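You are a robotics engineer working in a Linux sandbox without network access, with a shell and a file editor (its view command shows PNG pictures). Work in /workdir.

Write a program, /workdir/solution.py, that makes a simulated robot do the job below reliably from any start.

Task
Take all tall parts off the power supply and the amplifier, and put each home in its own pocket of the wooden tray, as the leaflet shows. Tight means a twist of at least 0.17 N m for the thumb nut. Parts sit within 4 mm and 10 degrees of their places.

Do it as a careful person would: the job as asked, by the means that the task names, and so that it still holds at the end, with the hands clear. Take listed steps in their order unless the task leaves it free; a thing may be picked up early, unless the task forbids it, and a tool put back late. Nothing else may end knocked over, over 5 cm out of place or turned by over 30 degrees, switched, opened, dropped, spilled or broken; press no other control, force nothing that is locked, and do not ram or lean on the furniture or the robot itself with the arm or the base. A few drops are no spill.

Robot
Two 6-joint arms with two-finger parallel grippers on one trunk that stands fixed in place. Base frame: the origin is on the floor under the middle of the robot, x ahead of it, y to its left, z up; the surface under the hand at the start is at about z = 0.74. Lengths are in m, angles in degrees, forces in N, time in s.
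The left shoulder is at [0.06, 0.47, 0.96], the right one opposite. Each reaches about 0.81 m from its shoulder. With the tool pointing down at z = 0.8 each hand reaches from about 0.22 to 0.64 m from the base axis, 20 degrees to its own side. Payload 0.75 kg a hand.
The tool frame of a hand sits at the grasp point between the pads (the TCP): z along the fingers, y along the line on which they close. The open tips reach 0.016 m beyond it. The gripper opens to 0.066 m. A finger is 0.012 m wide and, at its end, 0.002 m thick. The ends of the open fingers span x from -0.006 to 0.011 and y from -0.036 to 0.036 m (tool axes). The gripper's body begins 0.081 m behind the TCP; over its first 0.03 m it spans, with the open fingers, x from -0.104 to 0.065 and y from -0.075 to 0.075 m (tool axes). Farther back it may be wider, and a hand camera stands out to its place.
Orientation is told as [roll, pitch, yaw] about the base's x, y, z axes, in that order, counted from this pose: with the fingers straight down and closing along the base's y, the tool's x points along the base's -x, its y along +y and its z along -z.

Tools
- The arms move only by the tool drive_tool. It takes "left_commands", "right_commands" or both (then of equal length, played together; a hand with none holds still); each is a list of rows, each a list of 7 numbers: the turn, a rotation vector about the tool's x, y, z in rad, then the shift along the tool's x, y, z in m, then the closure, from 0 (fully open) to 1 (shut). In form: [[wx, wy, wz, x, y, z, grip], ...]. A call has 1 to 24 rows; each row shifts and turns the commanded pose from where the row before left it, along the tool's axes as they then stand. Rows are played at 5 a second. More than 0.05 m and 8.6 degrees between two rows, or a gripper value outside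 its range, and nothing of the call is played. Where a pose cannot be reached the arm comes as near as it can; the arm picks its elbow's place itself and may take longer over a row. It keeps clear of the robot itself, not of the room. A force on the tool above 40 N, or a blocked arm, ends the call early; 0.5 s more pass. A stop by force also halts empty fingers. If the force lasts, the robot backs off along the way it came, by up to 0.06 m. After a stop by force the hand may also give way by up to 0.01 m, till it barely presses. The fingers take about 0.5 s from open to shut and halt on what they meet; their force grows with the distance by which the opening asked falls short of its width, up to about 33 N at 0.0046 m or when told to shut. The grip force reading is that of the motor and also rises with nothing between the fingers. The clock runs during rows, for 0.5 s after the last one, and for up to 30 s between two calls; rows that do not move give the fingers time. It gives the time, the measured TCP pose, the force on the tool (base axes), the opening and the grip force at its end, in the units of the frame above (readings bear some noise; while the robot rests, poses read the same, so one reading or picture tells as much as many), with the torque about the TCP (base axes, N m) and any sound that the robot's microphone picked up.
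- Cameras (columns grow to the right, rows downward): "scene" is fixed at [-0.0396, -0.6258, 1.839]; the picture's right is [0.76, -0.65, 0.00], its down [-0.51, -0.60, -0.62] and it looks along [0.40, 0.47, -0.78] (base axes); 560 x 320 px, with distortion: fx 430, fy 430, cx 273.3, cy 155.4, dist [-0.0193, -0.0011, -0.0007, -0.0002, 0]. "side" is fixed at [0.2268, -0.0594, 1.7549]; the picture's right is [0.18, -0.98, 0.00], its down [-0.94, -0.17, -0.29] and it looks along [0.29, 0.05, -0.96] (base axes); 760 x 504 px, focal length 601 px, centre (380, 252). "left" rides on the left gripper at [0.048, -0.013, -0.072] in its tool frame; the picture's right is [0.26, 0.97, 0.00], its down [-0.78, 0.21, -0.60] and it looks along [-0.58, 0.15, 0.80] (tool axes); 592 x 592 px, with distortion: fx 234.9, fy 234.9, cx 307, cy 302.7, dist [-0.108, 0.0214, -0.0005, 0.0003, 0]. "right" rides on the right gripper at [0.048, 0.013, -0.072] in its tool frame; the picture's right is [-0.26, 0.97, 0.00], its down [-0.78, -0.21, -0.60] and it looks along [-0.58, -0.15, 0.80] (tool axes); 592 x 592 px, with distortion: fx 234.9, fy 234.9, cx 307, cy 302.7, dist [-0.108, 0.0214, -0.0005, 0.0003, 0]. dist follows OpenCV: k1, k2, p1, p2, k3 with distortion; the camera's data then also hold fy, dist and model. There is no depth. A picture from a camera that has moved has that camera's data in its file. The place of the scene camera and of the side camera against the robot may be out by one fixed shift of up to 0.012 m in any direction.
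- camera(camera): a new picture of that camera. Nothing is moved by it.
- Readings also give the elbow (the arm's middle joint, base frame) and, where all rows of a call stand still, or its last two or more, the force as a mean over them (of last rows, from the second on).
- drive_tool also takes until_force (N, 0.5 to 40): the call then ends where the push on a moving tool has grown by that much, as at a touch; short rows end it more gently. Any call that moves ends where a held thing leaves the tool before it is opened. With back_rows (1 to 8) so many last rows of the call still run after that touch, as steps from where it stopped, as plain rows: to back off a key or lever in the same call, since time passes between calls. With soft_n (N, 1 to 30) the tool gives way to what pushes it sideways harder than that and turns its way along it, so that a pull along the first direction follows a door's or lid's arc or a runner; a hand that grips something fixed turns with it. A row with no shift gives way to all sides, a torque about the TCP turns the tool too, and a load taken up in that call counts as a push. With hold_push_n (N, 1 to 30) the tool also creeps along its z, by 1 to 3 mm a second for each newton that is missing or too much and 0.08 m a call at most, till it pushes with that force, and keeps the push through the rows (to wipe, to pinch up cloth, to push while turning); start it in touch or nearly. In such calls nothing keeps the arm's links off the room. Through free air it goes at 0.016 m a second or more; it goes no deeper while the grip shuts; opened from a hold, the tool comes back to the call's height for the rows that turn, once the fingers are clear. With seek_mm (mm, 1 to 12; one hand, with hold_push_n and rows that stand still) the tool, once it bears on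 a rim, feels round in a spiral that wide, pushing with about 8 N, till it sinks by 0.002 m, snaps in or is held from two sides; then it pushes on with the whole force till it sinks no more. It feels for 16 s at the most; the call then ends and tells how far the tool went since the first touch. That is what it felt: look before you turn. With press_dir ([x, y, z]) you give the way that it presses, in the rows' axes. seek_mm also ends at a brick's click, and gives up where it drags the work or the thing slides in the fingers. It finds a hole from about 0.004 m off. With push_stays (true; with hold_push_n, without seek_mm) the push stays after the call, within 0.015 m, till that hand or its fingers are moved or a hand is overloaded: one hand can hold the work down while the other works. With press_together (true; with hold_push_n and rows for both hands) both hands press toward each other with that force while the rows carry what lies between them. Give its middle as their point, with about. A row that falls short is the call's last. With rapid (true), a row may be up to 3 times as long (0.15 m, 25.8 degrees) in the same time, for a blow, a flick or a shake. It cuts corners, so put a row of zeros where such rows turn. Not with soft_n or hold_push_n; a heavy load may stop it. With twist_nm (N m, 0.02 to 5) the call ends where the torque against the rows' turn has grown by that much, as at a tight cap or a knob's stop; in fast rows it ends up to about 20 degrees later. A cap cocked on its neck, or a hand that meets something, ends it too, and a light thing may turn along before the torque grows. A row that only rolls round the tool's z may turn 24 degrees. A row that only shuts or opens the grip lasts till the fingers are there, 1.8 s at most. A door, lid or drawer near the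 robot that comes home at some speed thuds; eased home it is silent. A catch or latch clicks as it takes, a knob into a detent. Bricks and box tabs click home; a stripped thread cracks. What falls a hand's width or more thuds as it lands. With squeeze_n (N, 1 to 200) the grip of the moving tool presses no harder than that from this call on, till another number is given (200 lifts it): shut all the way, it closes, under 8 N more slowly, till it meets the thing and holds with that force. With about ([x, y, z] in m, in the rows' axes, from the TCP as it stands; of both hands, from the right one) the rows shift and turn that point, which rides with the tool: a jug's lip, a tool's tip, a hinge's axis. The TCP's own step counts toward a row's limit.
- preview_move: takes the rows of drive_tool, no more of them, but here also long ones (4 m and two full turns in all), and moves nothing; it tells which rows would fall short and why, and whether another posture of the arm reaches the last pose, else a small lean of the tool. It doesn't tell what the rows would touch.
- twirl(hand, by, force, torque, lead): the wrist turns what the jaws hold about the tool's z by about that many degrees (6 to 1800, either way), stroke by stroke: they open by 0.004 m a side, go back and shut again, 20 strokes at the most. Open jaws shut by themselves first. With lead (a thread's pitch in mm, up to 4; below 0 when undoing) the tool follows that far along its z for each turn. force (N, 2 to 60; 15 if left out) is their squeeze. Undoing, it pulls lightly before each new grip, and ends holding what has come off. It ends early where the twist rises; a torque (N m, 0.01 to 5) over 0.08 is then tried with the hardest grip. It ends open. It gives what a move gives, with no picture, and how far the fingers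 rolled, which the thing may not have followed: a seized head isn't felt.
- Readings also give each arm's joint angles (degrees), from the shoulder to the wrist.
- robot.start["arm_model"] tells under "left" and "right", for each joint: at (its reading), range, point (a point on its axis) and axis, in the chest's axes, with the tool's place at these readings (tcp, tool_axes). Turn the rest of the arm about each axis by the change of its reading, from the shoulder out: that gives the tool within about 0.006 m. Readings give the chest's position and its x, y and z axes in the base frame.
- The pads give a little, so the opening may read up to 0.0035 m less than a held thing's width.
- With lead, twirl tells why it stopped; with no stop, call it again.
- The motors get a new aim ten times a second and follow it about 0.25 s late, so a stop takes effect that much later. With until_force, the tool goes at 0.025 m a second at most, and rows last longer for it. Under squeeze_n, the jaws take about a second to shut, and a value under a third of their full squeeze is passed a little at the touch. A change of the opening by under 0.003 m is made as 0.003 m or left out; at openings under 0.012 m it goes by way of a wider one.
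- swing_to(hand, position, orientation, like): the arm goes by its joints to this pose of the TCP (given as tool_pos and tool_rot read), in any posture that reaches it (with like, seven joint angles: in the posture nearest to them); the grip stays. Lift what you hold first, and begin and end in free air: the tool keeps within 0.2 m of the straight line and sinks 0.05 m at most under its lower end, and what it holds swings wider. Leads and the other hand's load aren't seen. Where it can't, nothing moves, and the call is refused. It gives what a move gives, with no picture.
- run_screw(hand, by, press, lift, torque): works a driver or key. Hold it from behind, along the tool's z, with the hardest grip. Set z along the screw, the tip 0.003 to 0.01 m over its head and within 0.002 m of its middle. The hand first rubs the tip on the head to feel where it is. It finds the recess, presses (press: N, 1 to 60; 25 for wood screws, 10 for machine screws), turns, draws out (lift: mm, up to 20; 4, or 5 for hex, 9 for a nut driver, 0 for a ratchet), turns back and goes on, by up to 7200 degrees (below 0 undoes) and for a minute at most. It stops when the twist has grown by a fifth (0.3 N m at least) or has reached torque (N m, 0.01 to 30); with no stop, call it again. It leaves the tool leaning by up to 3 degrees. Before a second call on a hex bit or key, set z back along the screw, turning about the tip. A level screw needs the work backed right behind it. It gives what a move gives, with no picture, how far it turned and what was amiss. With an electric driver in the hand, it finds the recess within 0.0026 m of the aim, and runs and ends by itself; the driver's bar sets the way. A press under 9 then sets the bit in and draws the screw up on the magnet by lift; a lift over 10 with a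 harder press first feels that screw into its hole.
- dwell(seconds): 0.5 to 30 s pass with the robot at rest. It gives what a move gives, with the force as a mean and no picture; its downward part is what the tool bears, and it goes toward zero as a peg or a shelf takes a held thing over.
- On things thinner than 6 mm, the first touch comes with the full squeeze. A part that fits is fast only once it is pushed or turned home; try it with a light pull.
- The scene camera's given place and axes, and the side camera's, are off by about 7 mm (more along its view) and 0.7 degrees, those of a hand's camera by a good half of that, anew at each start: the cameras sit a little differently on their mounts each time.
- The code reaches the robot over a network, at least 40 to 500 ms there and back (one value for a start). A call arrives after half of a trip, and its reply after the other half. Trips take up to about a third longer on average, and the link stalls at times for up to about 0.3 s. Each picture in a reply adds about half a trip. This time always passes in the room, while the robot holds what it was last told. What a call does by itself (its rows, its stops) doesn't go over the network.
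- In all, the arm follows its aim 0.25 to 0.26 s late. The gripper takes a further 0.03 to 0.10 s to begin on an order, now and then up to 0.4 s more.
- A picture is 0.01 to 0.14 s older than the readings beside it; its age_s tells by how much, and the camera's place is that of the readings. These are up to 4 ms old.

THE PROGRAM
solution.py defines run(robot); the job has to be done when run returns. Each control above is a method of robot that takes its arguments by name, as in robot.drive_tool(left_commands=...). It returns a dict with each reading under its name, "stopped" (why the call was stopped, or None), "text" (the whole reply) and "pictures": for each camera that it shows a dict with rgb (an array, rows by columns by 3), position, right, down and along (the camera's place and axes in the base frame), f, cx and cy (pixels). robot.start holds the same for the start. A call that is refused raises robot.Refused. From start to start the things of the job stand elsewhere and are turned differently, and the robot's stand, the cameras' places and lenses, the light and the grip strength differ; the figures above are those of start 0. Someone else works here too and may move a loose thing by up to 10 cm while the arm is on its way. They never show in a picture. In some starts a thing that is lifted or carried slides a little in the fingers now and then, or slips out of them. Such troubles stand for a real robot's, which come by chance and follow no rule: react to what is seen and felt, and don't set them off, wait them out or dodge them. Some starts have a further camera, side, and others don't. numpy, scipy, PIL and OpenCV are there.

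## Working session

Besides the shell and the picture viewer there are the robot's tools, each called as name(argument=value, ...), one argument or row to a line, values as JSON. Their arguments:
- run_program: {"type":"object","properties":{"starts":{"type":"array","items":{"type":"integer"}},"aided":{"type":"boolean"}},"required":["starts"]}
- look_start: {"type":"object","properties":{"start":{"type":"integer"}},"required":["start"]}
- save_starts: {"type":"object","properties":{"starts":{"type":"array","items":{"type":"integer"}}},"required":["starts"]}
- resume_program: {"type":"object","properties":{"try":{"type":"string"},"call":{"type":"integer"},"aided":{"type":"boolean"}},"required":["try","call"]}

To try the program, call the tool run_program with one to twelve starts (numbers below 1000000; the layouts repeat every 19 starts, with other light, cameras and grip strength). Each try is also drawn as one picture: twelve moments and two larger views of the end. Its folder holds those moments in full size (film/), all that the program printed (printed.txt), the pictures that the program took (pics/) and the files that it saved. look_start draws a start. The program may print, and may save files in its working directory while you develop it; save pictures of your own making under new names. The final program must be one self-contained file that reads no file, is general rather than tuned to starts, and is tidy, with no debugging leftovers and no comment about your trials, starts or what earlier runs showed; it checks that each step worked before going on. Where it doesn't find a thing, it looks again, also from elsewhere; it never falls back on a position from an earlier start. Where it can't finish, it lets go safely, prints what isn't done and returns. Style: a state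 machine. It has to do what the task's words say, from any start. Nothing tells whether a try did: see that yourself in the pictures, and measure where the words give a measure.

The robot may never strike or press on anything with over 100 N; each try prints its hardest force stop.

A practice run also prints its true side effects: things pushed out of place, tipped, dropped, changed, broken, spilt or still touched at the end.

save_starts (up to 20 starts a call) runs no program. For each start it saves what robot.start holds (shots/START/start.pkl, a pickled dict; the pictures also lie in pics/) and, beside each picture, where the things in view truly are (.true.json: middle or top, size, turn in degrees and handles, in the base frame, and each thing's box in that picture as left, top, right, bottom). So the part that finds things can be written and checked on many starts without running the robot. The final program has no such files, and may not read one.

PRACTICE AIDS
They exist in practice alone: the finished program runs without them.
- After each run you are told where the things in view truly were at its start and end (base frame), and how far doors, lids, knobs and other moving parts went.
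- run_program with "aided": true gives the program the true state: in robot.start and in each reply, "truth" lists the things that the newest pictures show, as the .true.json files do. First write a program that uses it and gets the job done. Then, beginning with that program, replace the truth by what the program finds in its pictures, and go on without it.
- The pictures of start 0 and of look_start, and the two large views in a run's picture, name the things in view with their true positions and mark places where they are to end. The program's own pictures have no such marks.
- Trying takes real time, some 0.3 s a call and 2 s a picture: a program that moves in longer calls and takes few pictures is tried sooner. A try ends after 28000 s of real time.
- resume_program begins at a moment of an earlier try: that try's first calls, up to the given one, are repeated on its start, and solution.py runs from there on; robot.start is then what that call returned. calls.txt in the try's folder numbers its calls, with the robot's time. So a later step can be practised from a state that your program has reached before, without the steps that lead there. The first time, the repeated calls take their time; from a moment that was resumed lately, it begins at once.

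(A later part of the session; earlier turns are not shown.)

View /workdir/v/grid0.png

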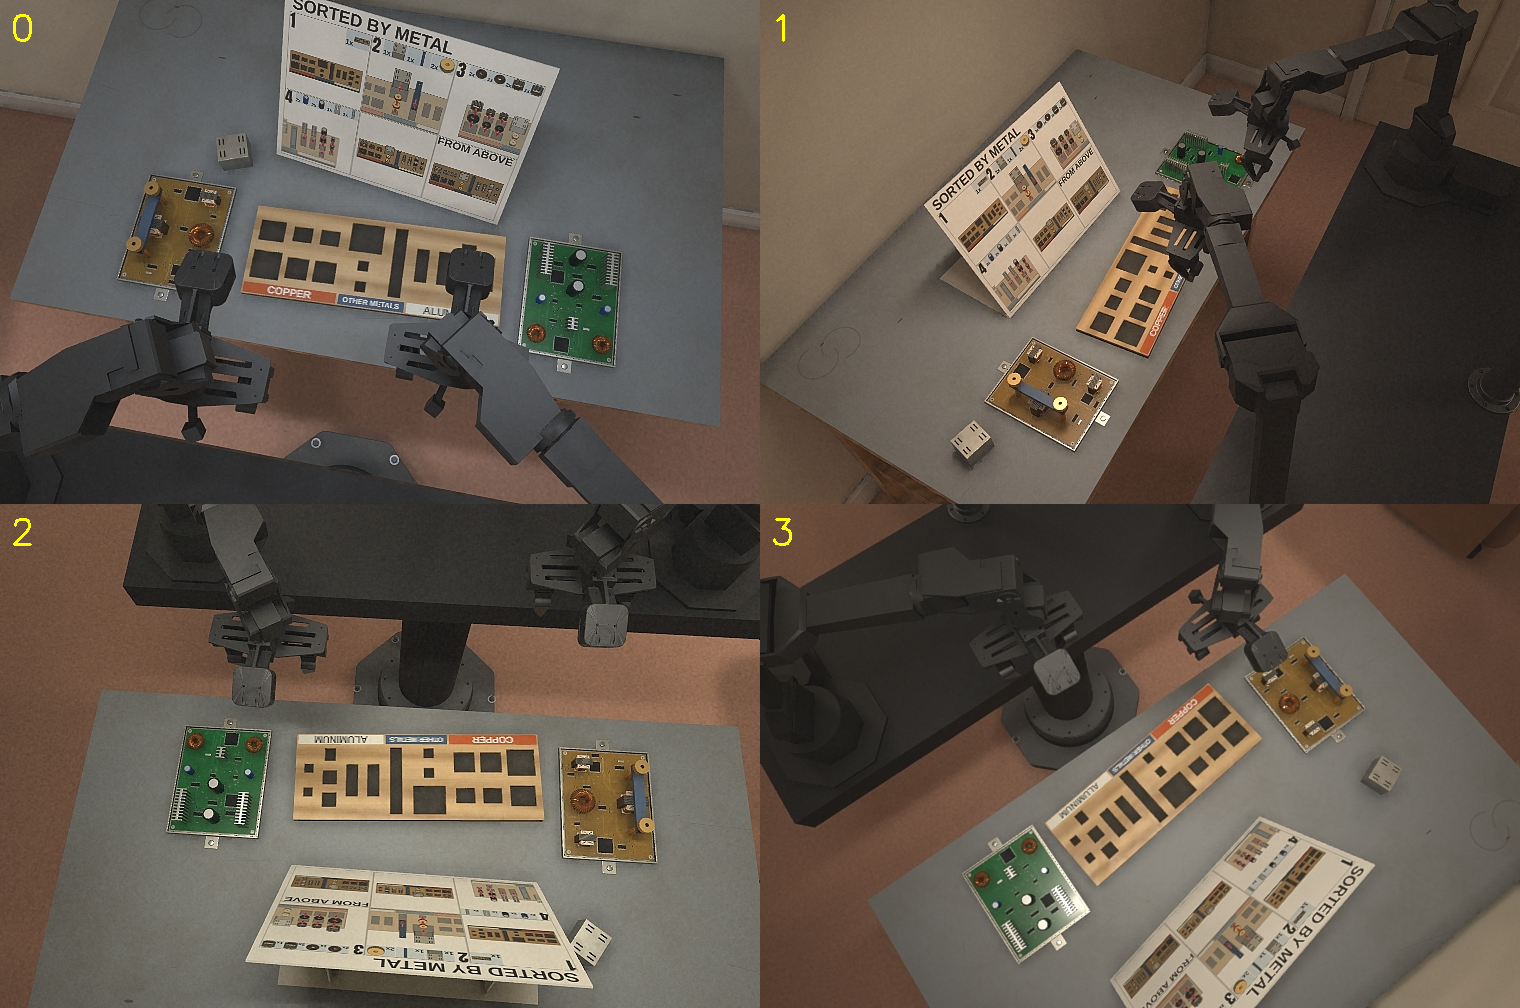

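View /workdir/v/grid1.png

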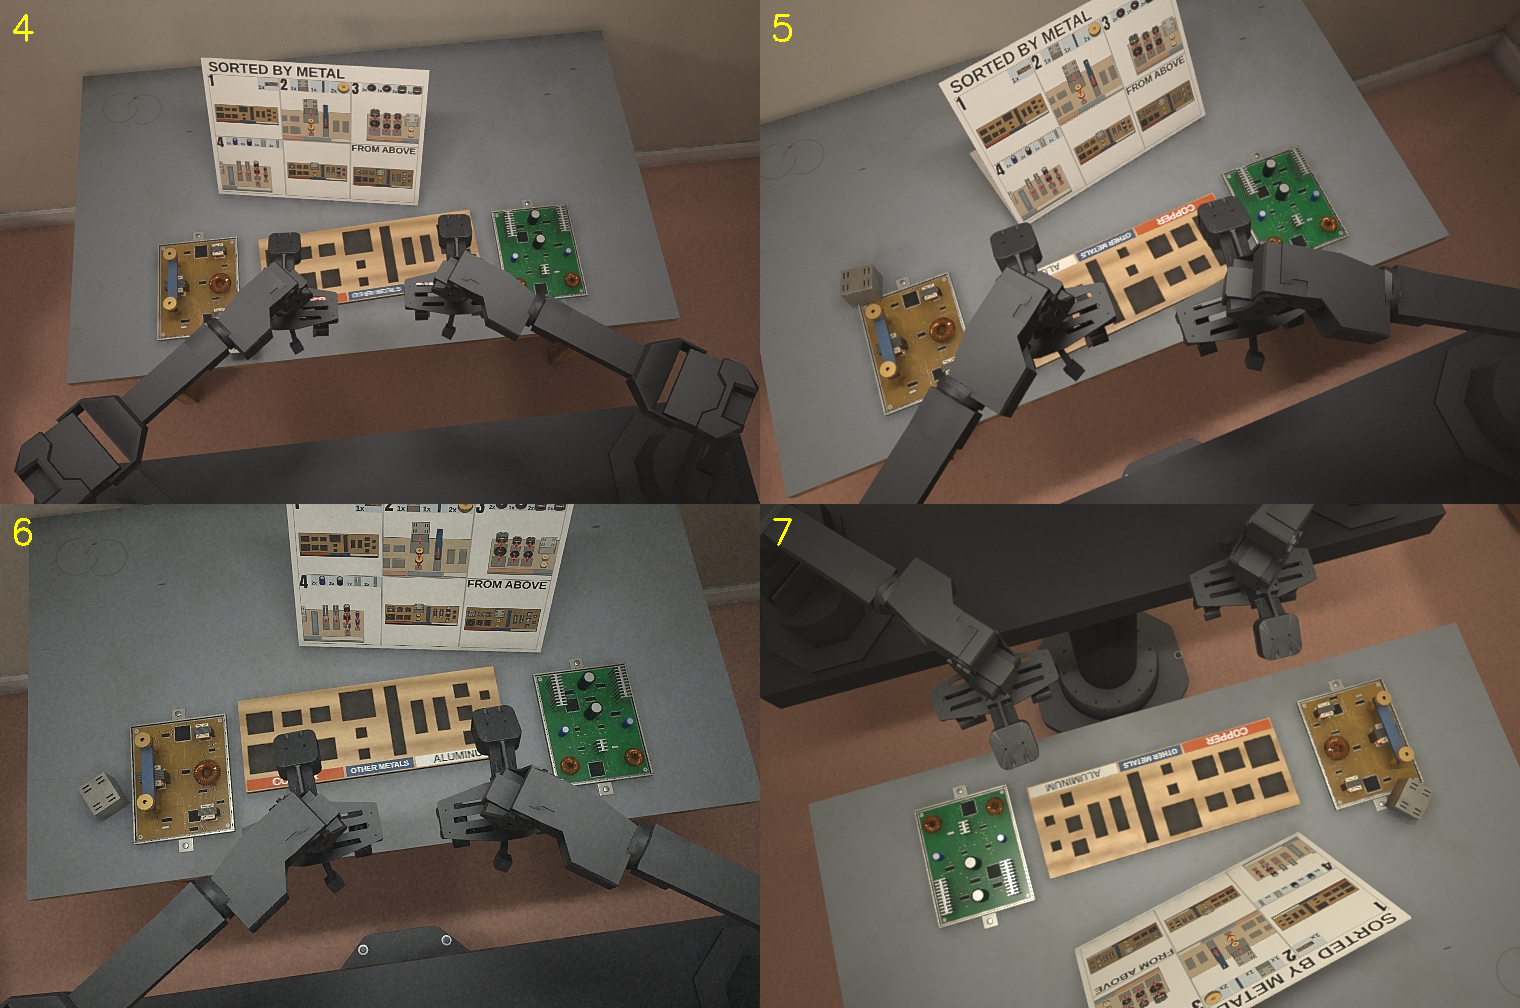

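View /workdir/v/grid2.png

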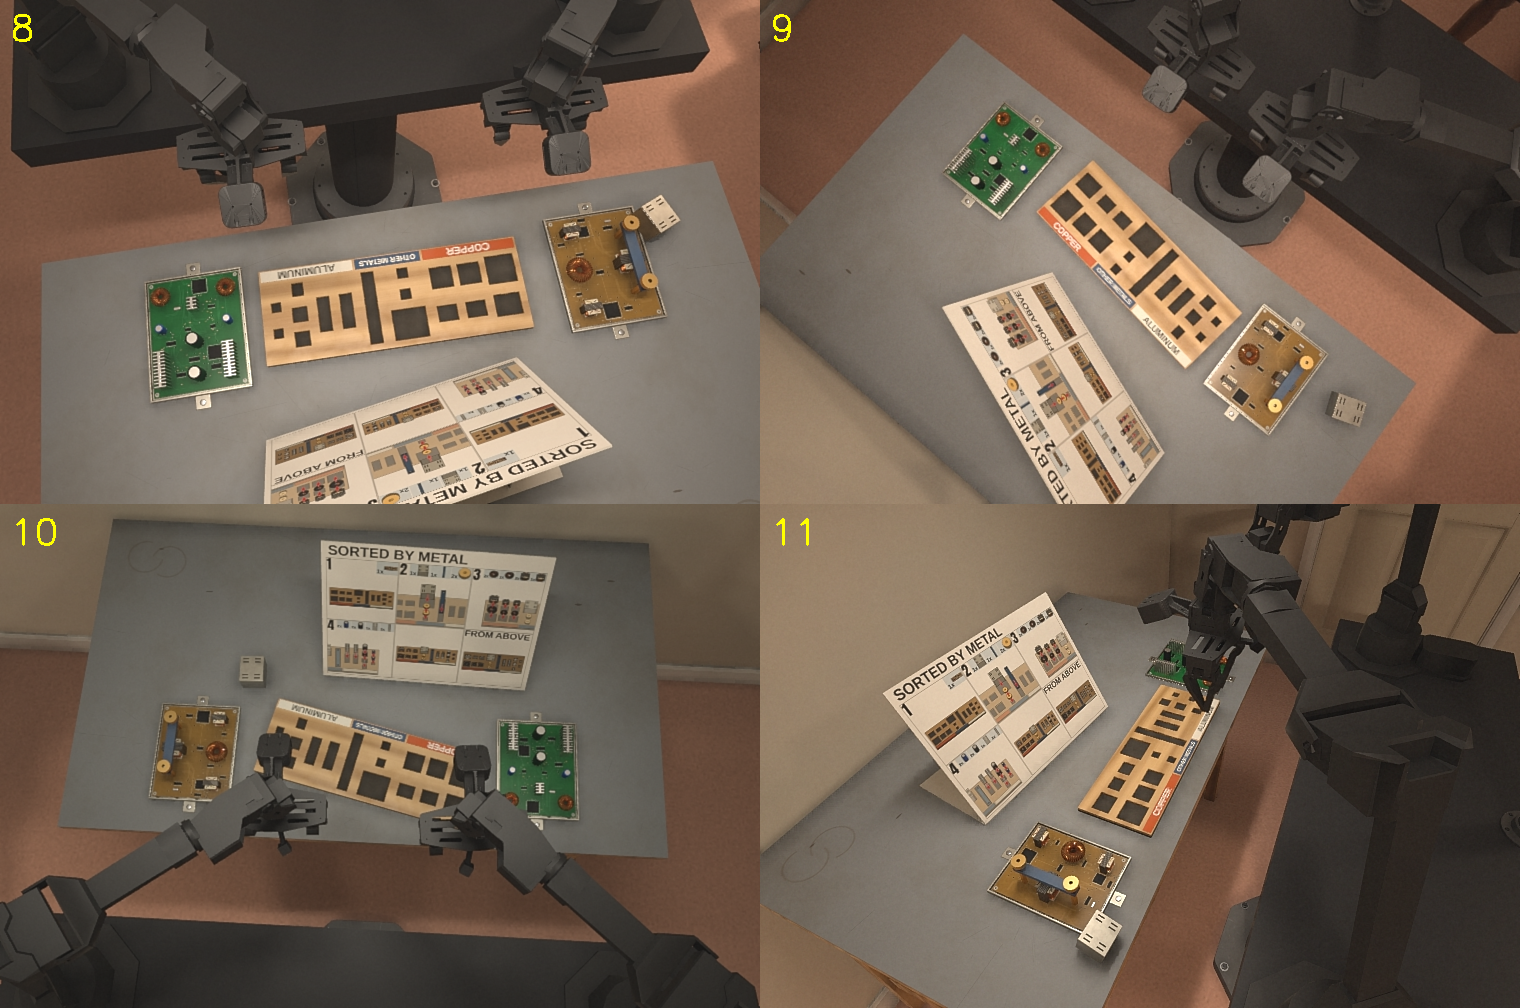

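View /workdir/v/grid3.png

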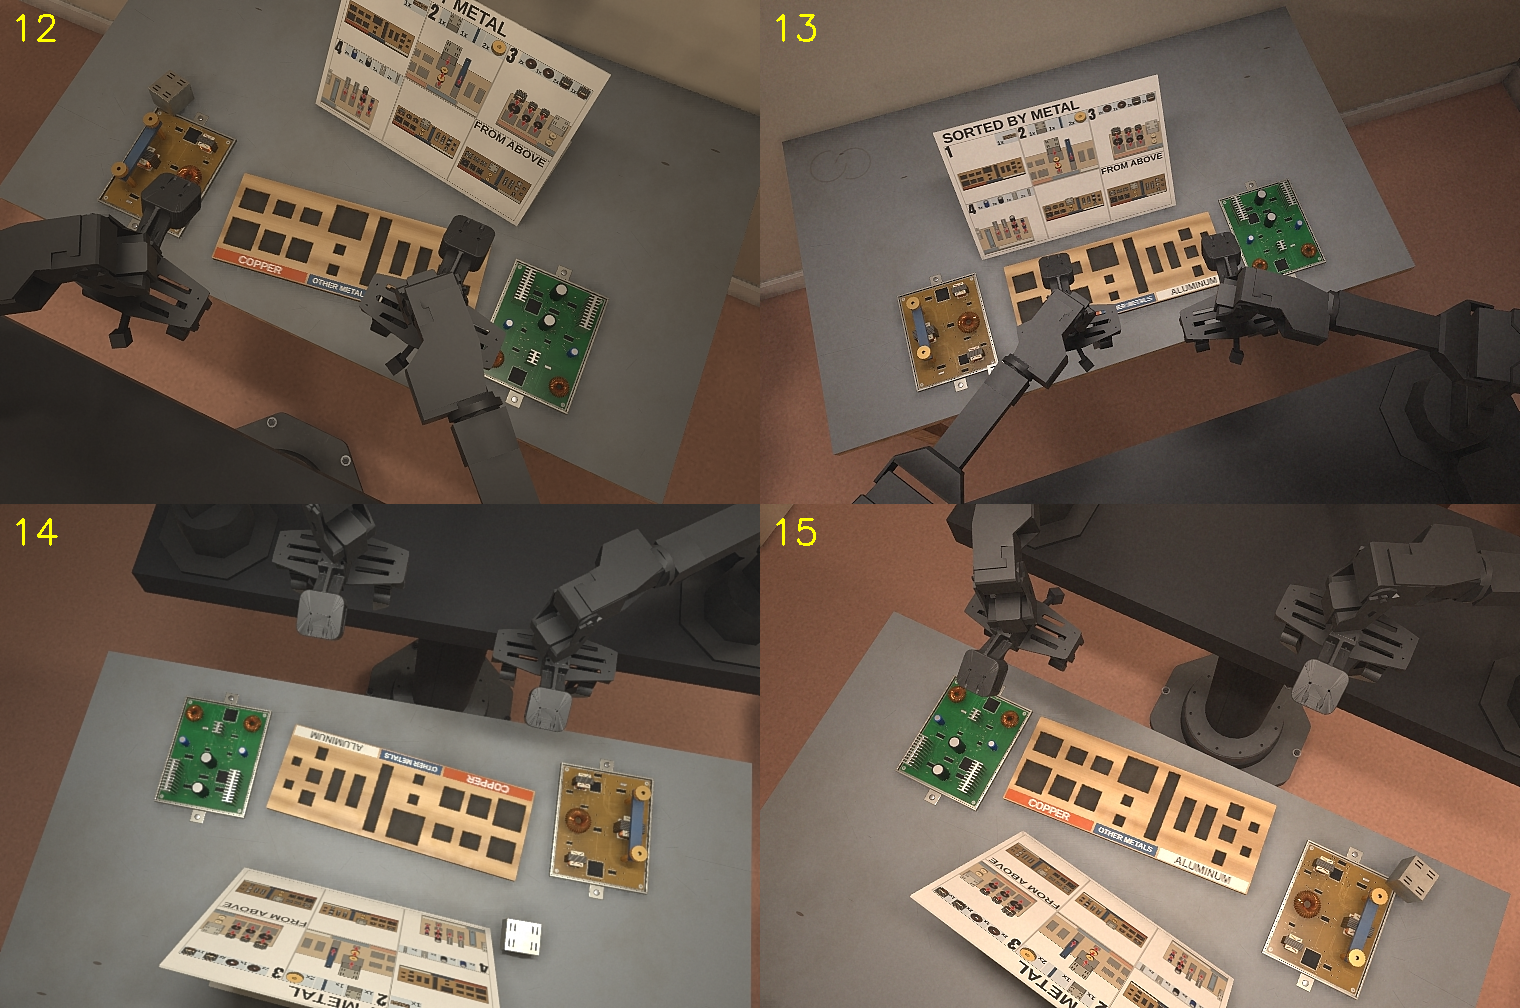

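View /workdir/v/grid4.png

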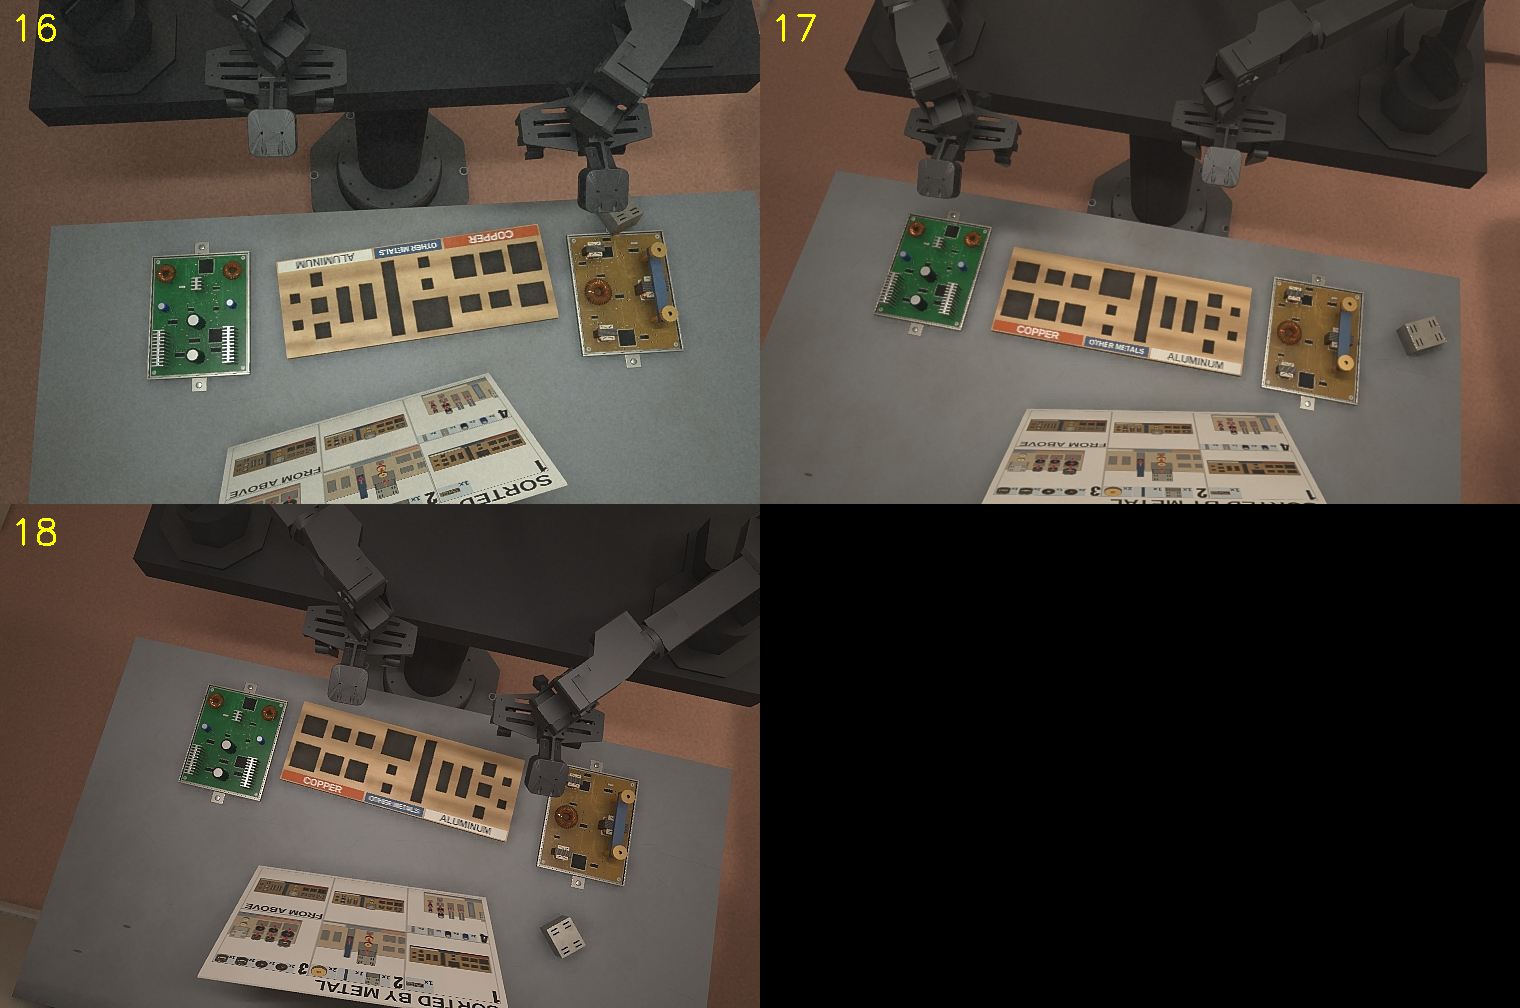

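```bash
cd /workdir
cat > solution.py <<'E'
import numpy as np, time, pickle, os, sys
from scipy.spatial.transform import Rotation as Rot
R0=np.diag([-1.,1,-1])
def rot(r): return Rot.from_euler('xyz',r,degrees=True).as_matrix()@R0
def rpy(R): return Rot.from_matrix(R@R0).as_euler('xyz',degrees=True)
def run(robot):
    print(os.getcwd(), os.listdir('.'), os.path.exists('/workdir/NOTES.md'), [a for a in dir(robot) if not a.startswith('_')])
    log=[]
    def show(tag,r,t0):
        print(tag,'real %.2f'%(time.time()-t0),list(r.get('pictures',{})),r['stopped'])
        print(r['text'])
        log.append((tag,r))
    t0=time.time(); r=robot.drive_tool(left_commands=[[0,0,0,0,0,0,0]]*2); show('still',r,t0)
    print(r.keys())
    t0=time.time(); r=robot.drive_tool(left_commands=[[0,0,0,-0.03,0.03,0,0]]*5); show('move',r,t0)
    t0=time.time(); r=robot.drive_tool(left_commands=[[0,0,0,0,0,0,0]]*2); show('still',r,t0)
    t0=time.time(); r=robot.preview_move(left_commands=[[0,0,0,-0.5,0,0,0]]); print(r, time.time()-t0)
    def go(h,p,o,tag):
        t0=time.time()
        try:
            r=robot.swing_to(hand=h,position=p,orientation=o); show(tag,r,t0)
        except robot.Refused as e:
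            print('refused',tag,e); return
        t0=time.time(); r=robot.camera(camera=h); show(tag+' pic',r,t0)
    go('left',[0.48,0.34,0.90],[0,0,0],'psu')
    go('left',[0.48,0.34,0.83],[0,0,0],'psu low')
    go('left',[0.46,0.12,0.88],[0,0,0],'tray')
    go('left',[0.52,0.0,0.93],[0,-45,-20],'leaflet')
    go('left',[0.35,0.35,0.98],[0,0,0],'park')
    go('right',[0.48,-0.34,0.90],[0,0,0],'amp')
    go('right',[0.48,-0.34,0.82],[0,0,0],'amp low')
    go('right',[0.46,-0.12,0.88],[0,0,0],'tray r')
    pickle.dump(log,open('log.pkl','wb'))
E
```

```text
(no output)
```

run_program(
  starts=[0],
  aided=true,
)

```text
start 0: the program ran to its end; ended at 20 s after 20 calls; force stops 0; side effects: none; picture: runs/002_start0/film.png
truly, at the start (base frame, m): pocket tray middle [0.513, -0.007, 0.746], turned -88.0 degrees; main transformer middle [0.51, 0.383, 0.764], turned -90.0 degrees; little choke middle [0.578, 0.3, 0.76], turned -90.0 degrees; little choke middle [0.442, 0.3, 0.76], turned -90.0 degrees; wide ring coil middle [0.51, 0.3, 0.755], turned -90.0 degrees; narrow ring coil middle [0.442, -0.291, 0.753], turned -90.0 degrees; narrow ring coil middle [0.442, -0.399, 0.753], turned -90.0 degrees; long cooling block middle [0.566, -0.291, 0.764], turned -90.0 degrees; long cooling block middle [0.566, -0.399, 0.764], turned -90.0 degrees; short cooling block middle [0.465, -0.345, 0.759], turned -90.0 degrees; fat capacitor middle [0.58, -0.345, 0.765], turned -90.0 degrees; fat capacitor middle [0.526, -0.345, 0.765], turned -90.0 degrees; slim capacitor middle [0.499, -0.291, 0.759], turned -90.0 degrees; slim capacitor middle [0.499, -0.399, 0.759], turned -90.0 degrees; shield cover middle [0.673, 0.28, 0.761], turned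 110.0 degrees; steel brace middle [0.51, 0.383, 0.793], turned -90.0 degrees
truly, at the end (base frame, m): pocket tray middle [0.513, -0.007, 0.746], turned -88.0 degrees; main transformer middle [0.51, 0.383, 0.764], turned -90.0 degrees; little choke middle [0.578, 0.3, 0.76], turned -90.0 degrees; little choke middle [0.442, 0.3, 0.76], turned -90.0 degrees; wide ring coil middle [0.51, 0.3, 0.755], turned -90.0 degrees; narrow ring coil middle [0.442, -0.291, 0.753], turned -90.0 degrees; narrow ring coil middle [0.442, -0.399, 0.753], turned -90.0 degrees; long cooling block middle [0.566, -0.291, 0.764], turned -90.0 degrees; long cooling block middle [0.566, -0.399, 0.764], turned -90.0 degrees; short cooling block middle [0.465, -0.345, 0.759], turned -90.0 degrees; fat capacitor middle [0.58, -0.345, 0.765], turned -90.0 degrees; fat capacitor middle [0.526, -0.345, 0.765], turned -90.0 degrees; slim capacitor middle [0.499, -0.291, 0.759], turned -90.0 degrees; slim capacitor middle [0.499, -0.399, 0.759], turned -90.0 degrees; shield cover middle [0.673, 0.28, 0.761], turned 110.0 degrees; steel brace middle [0.51, 0.383, 0.793], turned -90.0 degrees
force: 0.0
right_joint angles: [51.5, 14.7, 0.0, 79.7, -0.1, 86.4, 51.5]
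right_elbow: [0.143, -0.365, 1.235]
chest position: [-0.0001, -0.0, 0.9601]
chest axes: [[1.0, 0.0001, 0.0], [-0.0001, 1.0, 0.0], [0.0, 0.0, 1.0]]
park pic real 0.58 ['left'] None
taken
amp real 0.60 [] None
t: 16.2
left_tool_pos: [0.3512, 0.3486, 0.971]
left_tool_rot: [0.8, 1.3, 0.1]
left_ft_force: [8.7, -4.0, -0.2]
left_torque: [-0.03, -0.22, 0.05]
left_finger_gap: 0.0659
left_grip_force: 0.2
left_joint angles: [22.7, -4.6, 0.0, 112.7, -0.2, 73.4, 22.8]
left_elbow: [0.093, 0.456, 1.2641]
right_tool_pos: [0.4788, -0.3382, 0.899]
right_tool_rot: [-0.2, 0.3, 0.1]
right_ft_force: [3.0, 1.2, 3.7]
right_torque: [-0.07, 0.27, -0.02]
right_finger_gap: 0.0659
right_grip_force: 0.0
right_joint angles: [17.5, 21.4, 0.0, 91.9, -0.1, 67.0, 17.4]
right_elbow: [0.2169, -0.42, 1.2179]
chest position: [-0.0001, -0.0, 0.9601]
chest axes: [[1.0, 0.0, 0.0], [0.0, 1.0, 0.0], [0.0, 0.0, 1.0]]
amp pic real 0.59 ['right'] None
taken
amp low real 0.43 [] None
t: 17.8
left_tool_pos: [0.3509, 0.3488, 0.9709]
left_tool_rot: [0.8, 1.3, 0.1]
left_ft_force: [7.9, -4.1, -0.7]
left_torque: [-0.05, -0.25, -0.02]
left_finger_gap: 0.0659
left_grip_force: 0.1
left_joint angles: [22.7, -4.6, 0.0, 112.7, -0.2, 73.5, 22.8]
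left_elbow: [0.092, 0.4559, 1.264]
right_tool_pos: [0.4793, -0.3394, 0.8196]
right_tool_rot: [-0.2, 0.3, 0.1]
right_ft_force: [2.9, 1.3, 3.4]
right_torque: [-0.08, 0.29, -0.01]
right_finger_gap: 0.0659
right_grip_force: 0.0
right_joint angles: [17.4, 28.8, 0.0, 96.8, -0.1, 54.8, 17.2]
right_elbow: [0.2481, -0.4109, 1.194]
chest position: [-0.0001, -0.0, 0.9601]
chest axes: [[1.0, 0.0, 0.0], [0.0, 1.0, 0.0], [0.0, 0.0, 1.0]]
amp low pic real 0.66 ['right'] None
taken
tray r real 0.71 [] None
t: 19.9
left_tool_pos: [0.3503, 0.3494, 0.9708]
left_tool_rot: [0.8, 1.3, 0.1]
left_ft_force: [7.8, -3.9, -0.4]
left_torque: [-0.01, -0.18, 0.01]
left_finger_gap: 0.0659
left_grip_force: 0.1
left_joint angles: [22.7, -4.7, 0.0, 112.8, -0.2, 73.5, 22.8]
left_elbow: [0.0923, 0.4569, 1.2641]
right_tool_pos: [0.4577, -0.1238, 0.8721]
right_tool_rot: [-0.7, 0.7, 0.3]
right_ft_force: [-13.6, -11.9, -1.2]
right_torque: [0.18, -0.2, 0.05]
right_finger_gap: 0.0659
right_grip_force: 0.0
right_joint angles: [41.1, 40.7, 0.0, 64.1, -0.1, 76.1, 40.7]
right_elbow: [0.242, -0.312, 1.149]
chest position: [-0.0001, -0.0, 0.9601]
chest axes: [[1.0, 0.0, 0.0], [0.0, 1.0, 0.0], [0.0, 0.0, 1.0]]
tray r pic real 0.59 ['right'] None
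taken
```

```bash
cd /workdir; ls -R runs | head -60; head -c 5000 runs/002_start0/printed.txt; cat runs/002_start0/calls.txt | cut -c1-200
```

```text
runs:
002_start0

runs/002_start0:
calls.txt
film
film.png
log.pkl
pics
printed.txt
solution.py

runs/002_start0/film:
00_0s.png
01_0s.png
02_6s.png
03_6s.png
04_6s.png
05_12s.png
06_12s.png
07_18s.png
08_18s.png
09_18s.png
10_20s.png
11_20s.png

runs/002_start0/pics:
000_left.json
000_left.png
000_right.json
000_right.png
000_scene.json
000_scene.png
000_side.json
000_side.png
007_left.json
007_left.png
009_left.json
009_left.png
011_left.json
011_left.png
014_left.json
014_left.png
016_left.json
016_left.png
018_right.json
018_right.png
021_right.json
021_right.png
023_right.json
023_right.png
/workdir/runs/002_start0 ['.link', 'solution.py', 'printed.txt', 'pics'] True ['Refused', 'start']
still real 0.39 [] None
t: 1.1
left_tool_pos: [0.2628, 0.1234, 1.0726]
left_tool_rot: [0.6, 0.4, -0.1]
left_ft_force: [-0.9, 0.5, -0.3]
left_mean force: [-0.79, 0.9, -0.35]
left_torque: [0.05, -0.06, 0.03]
left_finger_gap: 0.0659
left_grip_force: 0.0
left_joint angles: [59.7, 8.9, 0.0, 76.3, 0.0, 95.6, 59.5]
left_elbow: [0.113, 0.3789, 1.2471]
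right_tool_pos: [0.3276, -0.1337, 1.0122]
right_tool_rot: [-0.7, 0.4, 0.0]
right_ft_force: [-2.3, -3.1, -2.2]
right_mean force: [-4.31, -5.58, -4.03]
right_torque: [0.04, -0.03, 0.01]
right_finger_gap: 0.0659
right_grip_force: 0.2
right_joint angles: [51.5, 14.7, 0.0, 79.8, -0.1, 86.4, 51.5]
right_elbow: [0.1429, -0.3659, 1.2349]
left joints allow a turn about the tool's z of: [230.0, -110.0]
chest position: [-0.0001, -0.0, 0.9601]
chest axes: [[1.0, 0.0, 0.0], [0.0, 1.0, 0.0], [0.0, 0.0, 1.0]]
dict_keys(['stopped', 'text', 't', 'left_tool_pos', 'left_tool_rot', 'left_ft_force', 'left_mean force', 'left_torque', 'left_finger_gap', 'left_grip_force', 'left_joint angles', 'left_elbow', 'right_tool_pos', 'right_tool_rot', 'right_ft_force', 'right_mean force', 'right_torque', 'right_finger_gap', 'right_grip_force', 'right_joint angles', 'right_elbow', "left joints allow a turn about the tool's z of", 'chest position', 'chest axes', 'truth', 'pictures'])
move real 0.64 [] None
t: 2.9
left_tool_pos: [0.4101, 0.2748, 1.0715]
left_tool_rot: [0.2, 0.6, -0.1]
left_ft_force: [-11.2, 6.6, -6.6]
left_torque: [-0.04, -0.06, 0.02]
left_finger_gap: 0.0659
left_grip_force: 0.1
left_joint angles: [29.1, 8.7, 0.0, 76.7, 0.1, 95.3, 28.9]
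left_elbow: [0.1512, 0.4191, 1.2479]
right_tool_pos: [0.3277, -0.1337, 1.0122]
right_tool_rot: [-0.7, 0.4, 0.0]
right_ft_force: [-1.4, -1.6, -1.0]
right_torque: [0.03, -0.01, 0.03]
right_finger_gap: 0.0659
right_grip_force: 0.1
right_joint angles: [51.5, 14.7, 0.0, 79.8, -0.1, 86.4, 51.5]
right_elbow: [0.143, -0.365, 1.235]
left joints allow a turn about the tool's z of: [200.0, -140.0]
chest position: [-0.0001, -0.0, 0.9601]
chest axes: [[1.0, 0.0, 0.0], [0.0, 1.0, 0.0], [0.0, 0.0, 1.0]]
still real 0.39 [] None
t: 4.1
left_tool_pos: [0.412, 0.2755, 1.0717]
left_tool_rot: [0.1, 0.6, 0.0]
left_ft_force: [-11.0, 5.4, -6.6]
left_mean force: [-11.2, 5.35, -6.84]
left_torque: [0.01, -0.11, 0.01]
left_finger_gap: 0.0659
left_grip_force: 0.0
left_joint angles: [28.8, 8.9, 0.0, 76.4, 0.2, 95.3, 28.8]
left_elbow: [0.1521, 0.419, 1.247]
right_tool_pos: [0.3277, -0.1337, 1.0123]
right_tool_rot: [-0.7, 0.4, 0.0]
right_ft_force: [-1.2, -1.0, -0.5]
right_mean force: [-1.42, -1.83, -0.87]
right_torque: [0.01, -0.01, 0.0]
right_finger_gap: 0.0659
right_grip_force: 0.2
right_joint angles: [51.5, 14.7, 0.0, 79.8, -0.1, 86.4, 51.5]
right_elbow: [0.143, -0.365, 1.235]
left joints allow a turn about the tool's z of: [200.0, -140.0]
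chest position: [-0.0001, -0.0, 0.9601]
chest axes: [[1.0, 0.0, 0.0], [0.0, 1.0, 0.0], [0.0, 0.0, 1.0]]
{'stopped': None, 'text': 'left hand would fall short: row 1 (row 1: the arm is stretched; short by 0.376 m and 0.0 degrees; no clear posture reaches the last pose from here)', 'left hand would fall short': 'row 1 (row 1: the arm is stretched; short by 0.376 m and 0.0 degrees; no clear posture reaches the last pose from here)', 'truth': [{'name': 'pocket tray', 'centre': [0.513, -0.007, 0.746], 'size': [0.44, 0.16, 0.012], 'yaw': -88.0, 'tilt': 0, 'foot_top_z': [0.74, 0.752]}, {'name': 'main transformer', 'centre': [0.51, 0.383, 0.764], 'size': [0.041, 0.034, 0.034], 'yaw': -90.0, 'tilt': 0, 'foot_top_z': [0.747, 0.781]}, {'name': 'little choke', 'centre': [0.578, 0.3, 0.76], 'size': [0.03, 0.024, 0.027], 'yaw': -90.0, 'tilt': 0, 'foot_top_z': [0.747, 0.773]}, {'name': 'little choke', 'centre': [0.442, 0.3, 0.76], 'size': [0.03, 0.024, 0.027], 'yaw': -90.0, 'tilt': 0, 'foot_top_z': [0.747, 0.773]}, {'name': 'wide ring coil', 'centre': [0.51, 0.3, 0.755], 'size': [0.046, 0.043, 0.018], 'yaw': -90.0, 'tilt': 0, 'foot_top_z': [0.747, 0.764]}, {'name': 'narrow ring coil', 'centre': [0.442, -0.291, 0.753], 'size': [0.034, 0.032, 0.014], 'yaw': -90.0, 'tilt': 0, 'foot_top_z': [0.747, 0.76]}, {'name': 'narrow ring coil', 'centre': [0.442, -0.399, 0.753], 'size': [0.034, 0.032, 0.014], 'yaw': -90.0, 'tilt': 0, 'foot_top_z': [0.747, 0.76]}, {'name': 'long cooling block', 'centre': [0.566, -0.291, 0.764], 'size': [0.018, 0.056, 0.034], 'yaw': -90.0, 'tilt': 0, 'foot_top_z': [0.747, 0.781]}, {'name': 'long cooling block', 'centre': [0.566, -0.399, 0.764], 'size': [0.018, 0.056, 0.034], 'yaw': -90.0, 'tilt': 0, 'foot_top_z': [0.747, 0.781]}, {'name': 'short cooling block', 'centre':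 [0.465, -0.345, 0.759], 'size': [0.016, 0.02, 0.024], 'yaw': -90.0, 'tilt': 0, 'foot_top_z': [0.747, 0.771]}, {'name': 'fat capacitor', 'centre': [0.58, -0.345, 0.765], 'size': [0.022, 0.022, 0.036], 'yaw': -90.0, 'tilt': 0, 'foot_top_z': [0.747, 0.783]}, {'name': 'fat capacitor', 1 1.1 s drive_tool
2 2.9 s drive_tool
3 4.1 s drive_tool
4 4.4 s preview_move
5 5.9 s swing_to
6 6.2 s camera
7 7.5 s swing_to
8 7.8 s camera
9 9.6 s swing_to
10 9.9 s camera
11 11.7 s swing_to
12 11.9 s camera
13 14.1 s swing_to
14 14.4 s camera
15 16.2 s swing_to
16 16.4 s camera
17 17.8 s swing_to
18 18.1 s camera
19 19.9 s swing_to
20 20.2 s camera
```

View /workdir/runs/002_start0/pics/009_left.png

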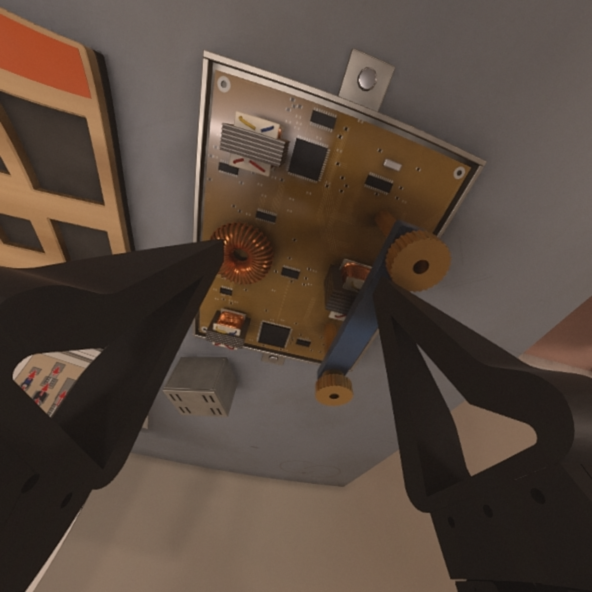

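```bash
cd /workdir; python3 -c "
import cv2,numpy as np
P='runs/002_start0/pics/'
n=['007_left','011_left','014_left','018_right','021_right','023_right']
I=[cv2.imread(P+x+'.png') for x in n]
cv2.imwrite('v/a.png',np.vstack([np.hstack(I[:3]),np.hstack(I[3:])]))
"; cat runs/002_start0/pics/009_left.json
```

```text
{"position": [0.4305, 0.3263, 0.9017], "right": [-0.2577, 0.9662, -0.0008], "down": [0.777, 0.2077, 0.5942], "along": [0.5743, 0.1526, -0.8043], "f": 234.9, "cx": 307.0, "cy": 302.7, "fy": 234.9, "dist": [-0.108, 0.0214, -0.0005, 0.0003, 0], "model": "radial", "age_s": 0.118}
```

View /workdir/v/a.png

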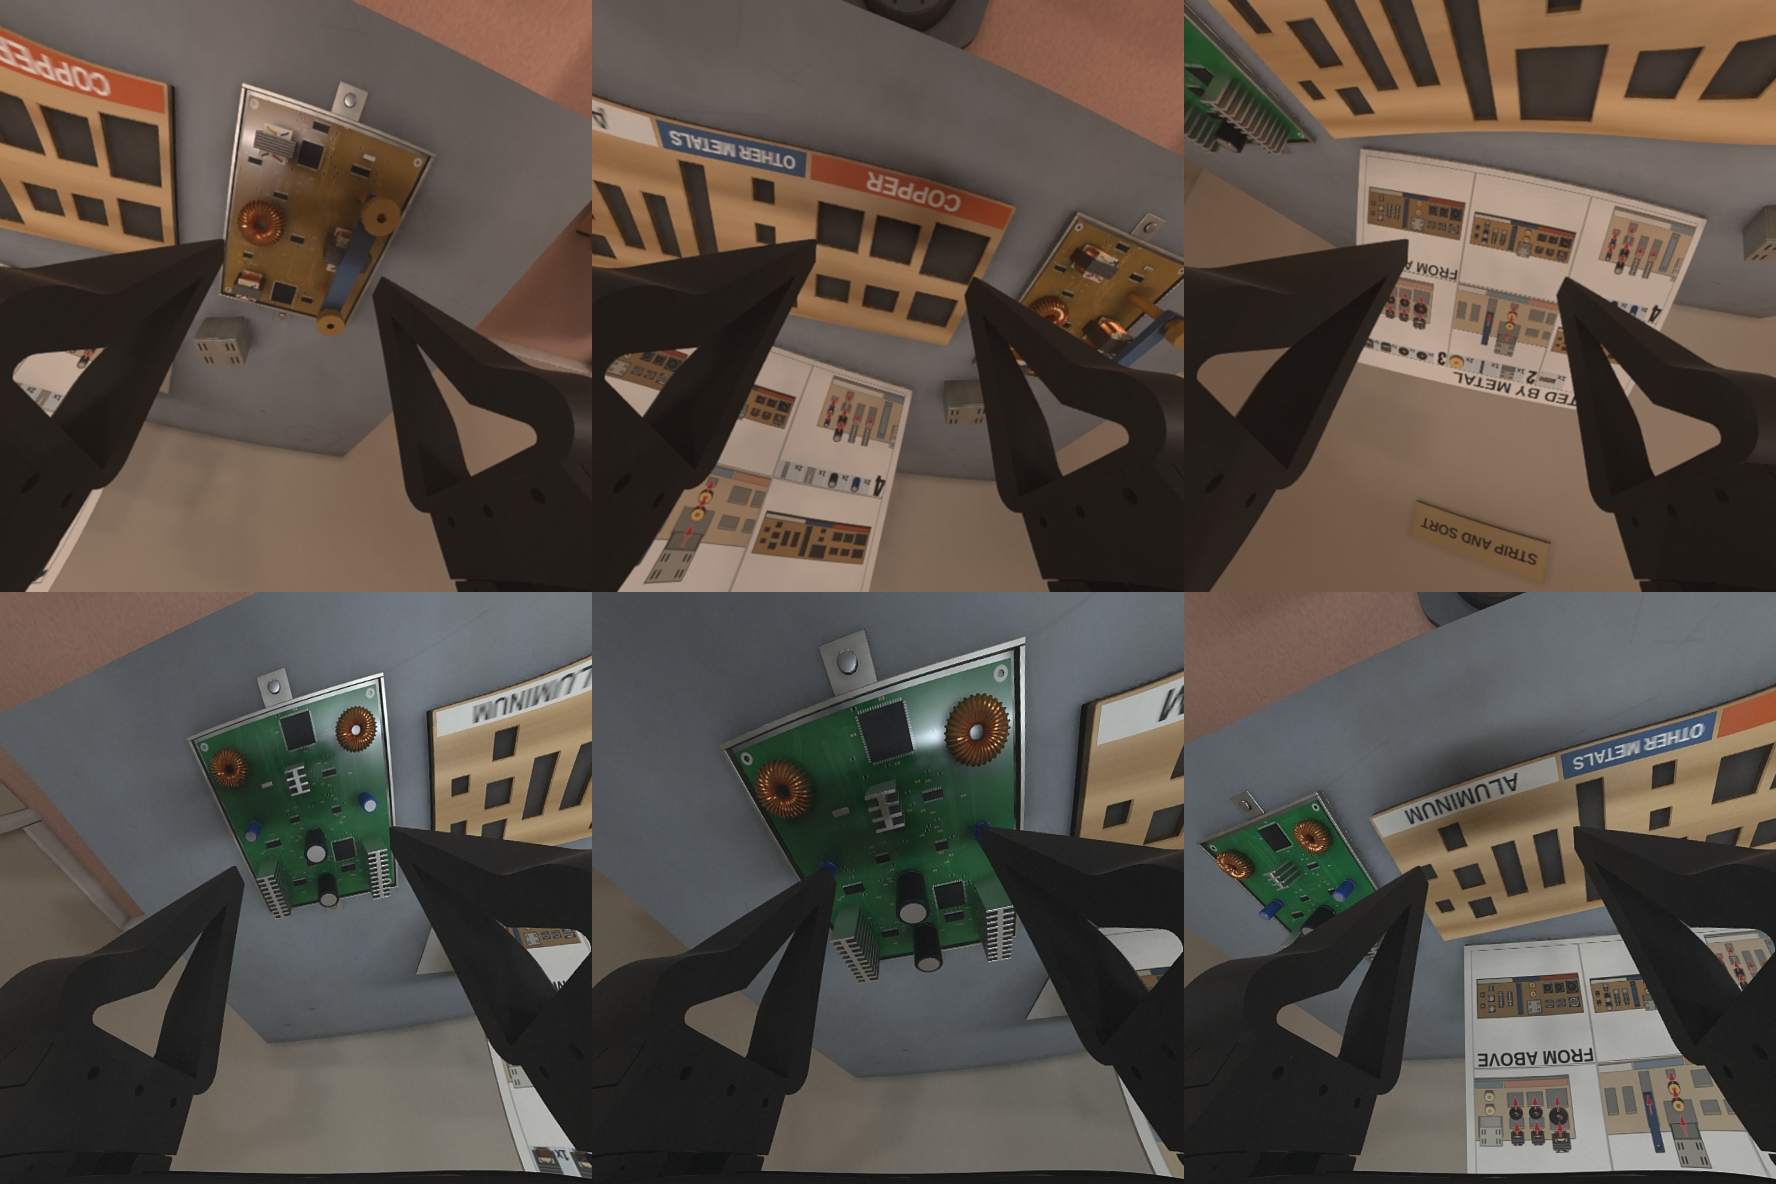

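```bash
cd /workdir
cat > dev.py <<'E'
"""dev helpers: logging proxy for the robot"""
import pickle, numpy as np, time
class Logged:
    def __init__(s, robot):
        s._r=robot; s.start=robot.start; s.Refused=robot.Refused; s._f=open('log.pkl','wb'); s.tag=''
        pickle.dump(('start',{},robot.start,''),s._f); s._f.flush()
    def __getattr__(s,name):
        f=getattr(s._r,name)
        def g(**kw):
            try: r=f(**kw)
            except s.Refused as e:
                pickle.dump((name,kw,{'refused':str(e)},s.tag),s._f); s._f.flush(); raise
            pickle.dump((name,kw,r,s.tag),s._f); s._f.flush(); return r
        return g
def load(path):
    out=[]
    with open(path+'/log.pkl','rb') as f:
        while True:
            try: out.append(pickle.load(f))
            except EOFError: break
    return out
E
cat > solution.py <<'E'
import numpy as np, sys
sys.path.insert(0,'/workdir')
from dev import Logged
def run(robot):
    robot=Logged(robot)
    def go(h,p,o,tag):
        robot.tag=tag
        try: r=robot.swing_to(hand=h,position=p,orientation=o)
        except robot.Refused as e:
            print('refused',tag,e); return
        robot.dwell(seconds=0.5)
        robot.camera(camera=h)
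    go('right',[0.3,-0.35,0.98],[0,0,0],'park')
    for y in (0.16,0.03,-0.05):
        for z in (0.98,0.88):
            go('left',[0.62+(z-0.88)*0.4+y*0.1,y,z],[0,-65,-20],'leaflet')
    go('left',[0.3,0.35,0.98],[0,0,0],'park')
    for y in (-0.05,-0.15):
        for z in (0.98,0.88):
            go('right',[0.62+(z-0.88)*0.4+y*0.1,y,z],[0,-65,10],'leaflet')
    go('right',[0.3,-0.35,0.98],[0,0,0],'park')
    # side views of the boards
    for p,o in (([0.41,0.40,0.80],[0,-35,0]),([0.47,0.46,0.81],[0,-35,-70]),([0.41,0.29,0.80],[0,-35,0]),([0.46,0.30,0.81],[0,0,0]),([0.52,0.38,0.84],[0,0,0]),([0.58,0.30,0.81],[0,0,0])):
        go('left',[p[0],p[1],0.90],o,'via')
        go('left',p,o,'psu')
        go('left',[p[0],p[1],0.90],o,'via')
    for p,o in (([0.42,-0.345,0.81],[0,-35,0]),([0.50,-0.44,0.81],[0,-35,70]),([0.53,-0.3,0.82],[0,0,0])):
        go('right',[p[0],p[1],0.90],o,'via')
        go('right',p,o,'amp')
        go('right',[p[0],p[1],0.90],o,'via')
E
```

```text
(no output)
```

run_program(
  starts=[0],
)

```text
start 0: the program ran to its end; ended at 144 s after 118 calls; force stops 0; side effects: none; picture: runs/003_start0/film.png
truly, at the start (base frame, m): pocket tray middle [0.513, -0.007, 0.746], turned -88.0 degrees; main transformer middle [0.51, 0.383, 0.764], turned -90.0 degrees; little choke middle [0.578, 0.3, 0.76], turned -90.0 degrees; little choke middle [0.442, 0.3, 0.76], turned -90.0 degrees; wide ring coil middle [0.51, 0.3, 0.755], turned -90.0 degrees; narrow ring coil middle [0.442, -0.291, 0.753], turned -90.0 degrees; narrow ring coil middle [0.442, -0.399, 0.753], turned -90.0 degrees; long cooling block middle [0.566, -0.291, 0.764], turned -90.0 degrees; long cooling block middle [0.566, -0.399, 0.764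], turned -90.0 degrees; short cooling block middle [0.465, -0.345, 0.759], turned -90.0 degrees; fat capacitor middle [0.58, -0.345, 0.765], turned -90.0 degrees; fat capacitor middle [0.526, -0.345, 0.765], turned -90.0 degrees; slim capacitor middle [0.499, -0.291, 0.759], turned -90.0 degrees; slim capacitor middle [0.499, -0.399, 0.759], turned -90.0 degrees; shield cover middle [0.673, 0.28, 0.761], turned 110.0 degrees; steel brace middle [0.51, 0.383, 0.793], turned -90.0 degrees
truly, at the end (base frame, m): pocket tray middle [0.513, -0.007, 0.746], turned -88.0 degrees; main transformer middle [0.51, 0.383, 0.764], turned -90.0 degrees; little choke middle [0.578, 0.3, 0.76], turned -90.0 degrees; little choke middle [0.442, 0.3, 0.76], turned -90.0 degrees; wide ring coil middle [0.51, 0.3, 0.755], turned -90.0 degrees; narrow ring coil middle [0.442, -0.291, 0.753], turned -90.0 degrees; narrow ring coil middle [0.442, -0.399, 0.753], turned -90.0 degrees; long cooling block middle [0.566, -0.291, 0.764], turned -90.0 degrees; long cooling block middle [0.566, -0.399, 0.764], turned -90.0 degrees; short cooling block middle [0.465, -0.345, 0.759], turned -90.0 degrees; fat capacitor middle [0.58, -0.345, 0.765], turned -90.0 degrees; fat capacitor middle [0.526, -0.345, 0.765], turned -90.0 degrees; slim capacitor middle [0.499, -0.291, 0.759], turned -90.0 degrees; slim capacitor middle [0.499, -0.399, 0.759], turned -90.0 degrees; shield cover middle [0.673, 0.28, 0.761], turned 110.0 degrees; steel brace middle [0.51, 0.383, 0.793], turned -90.0 degrees
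refused leaflet it found no way there; nothing moved
```

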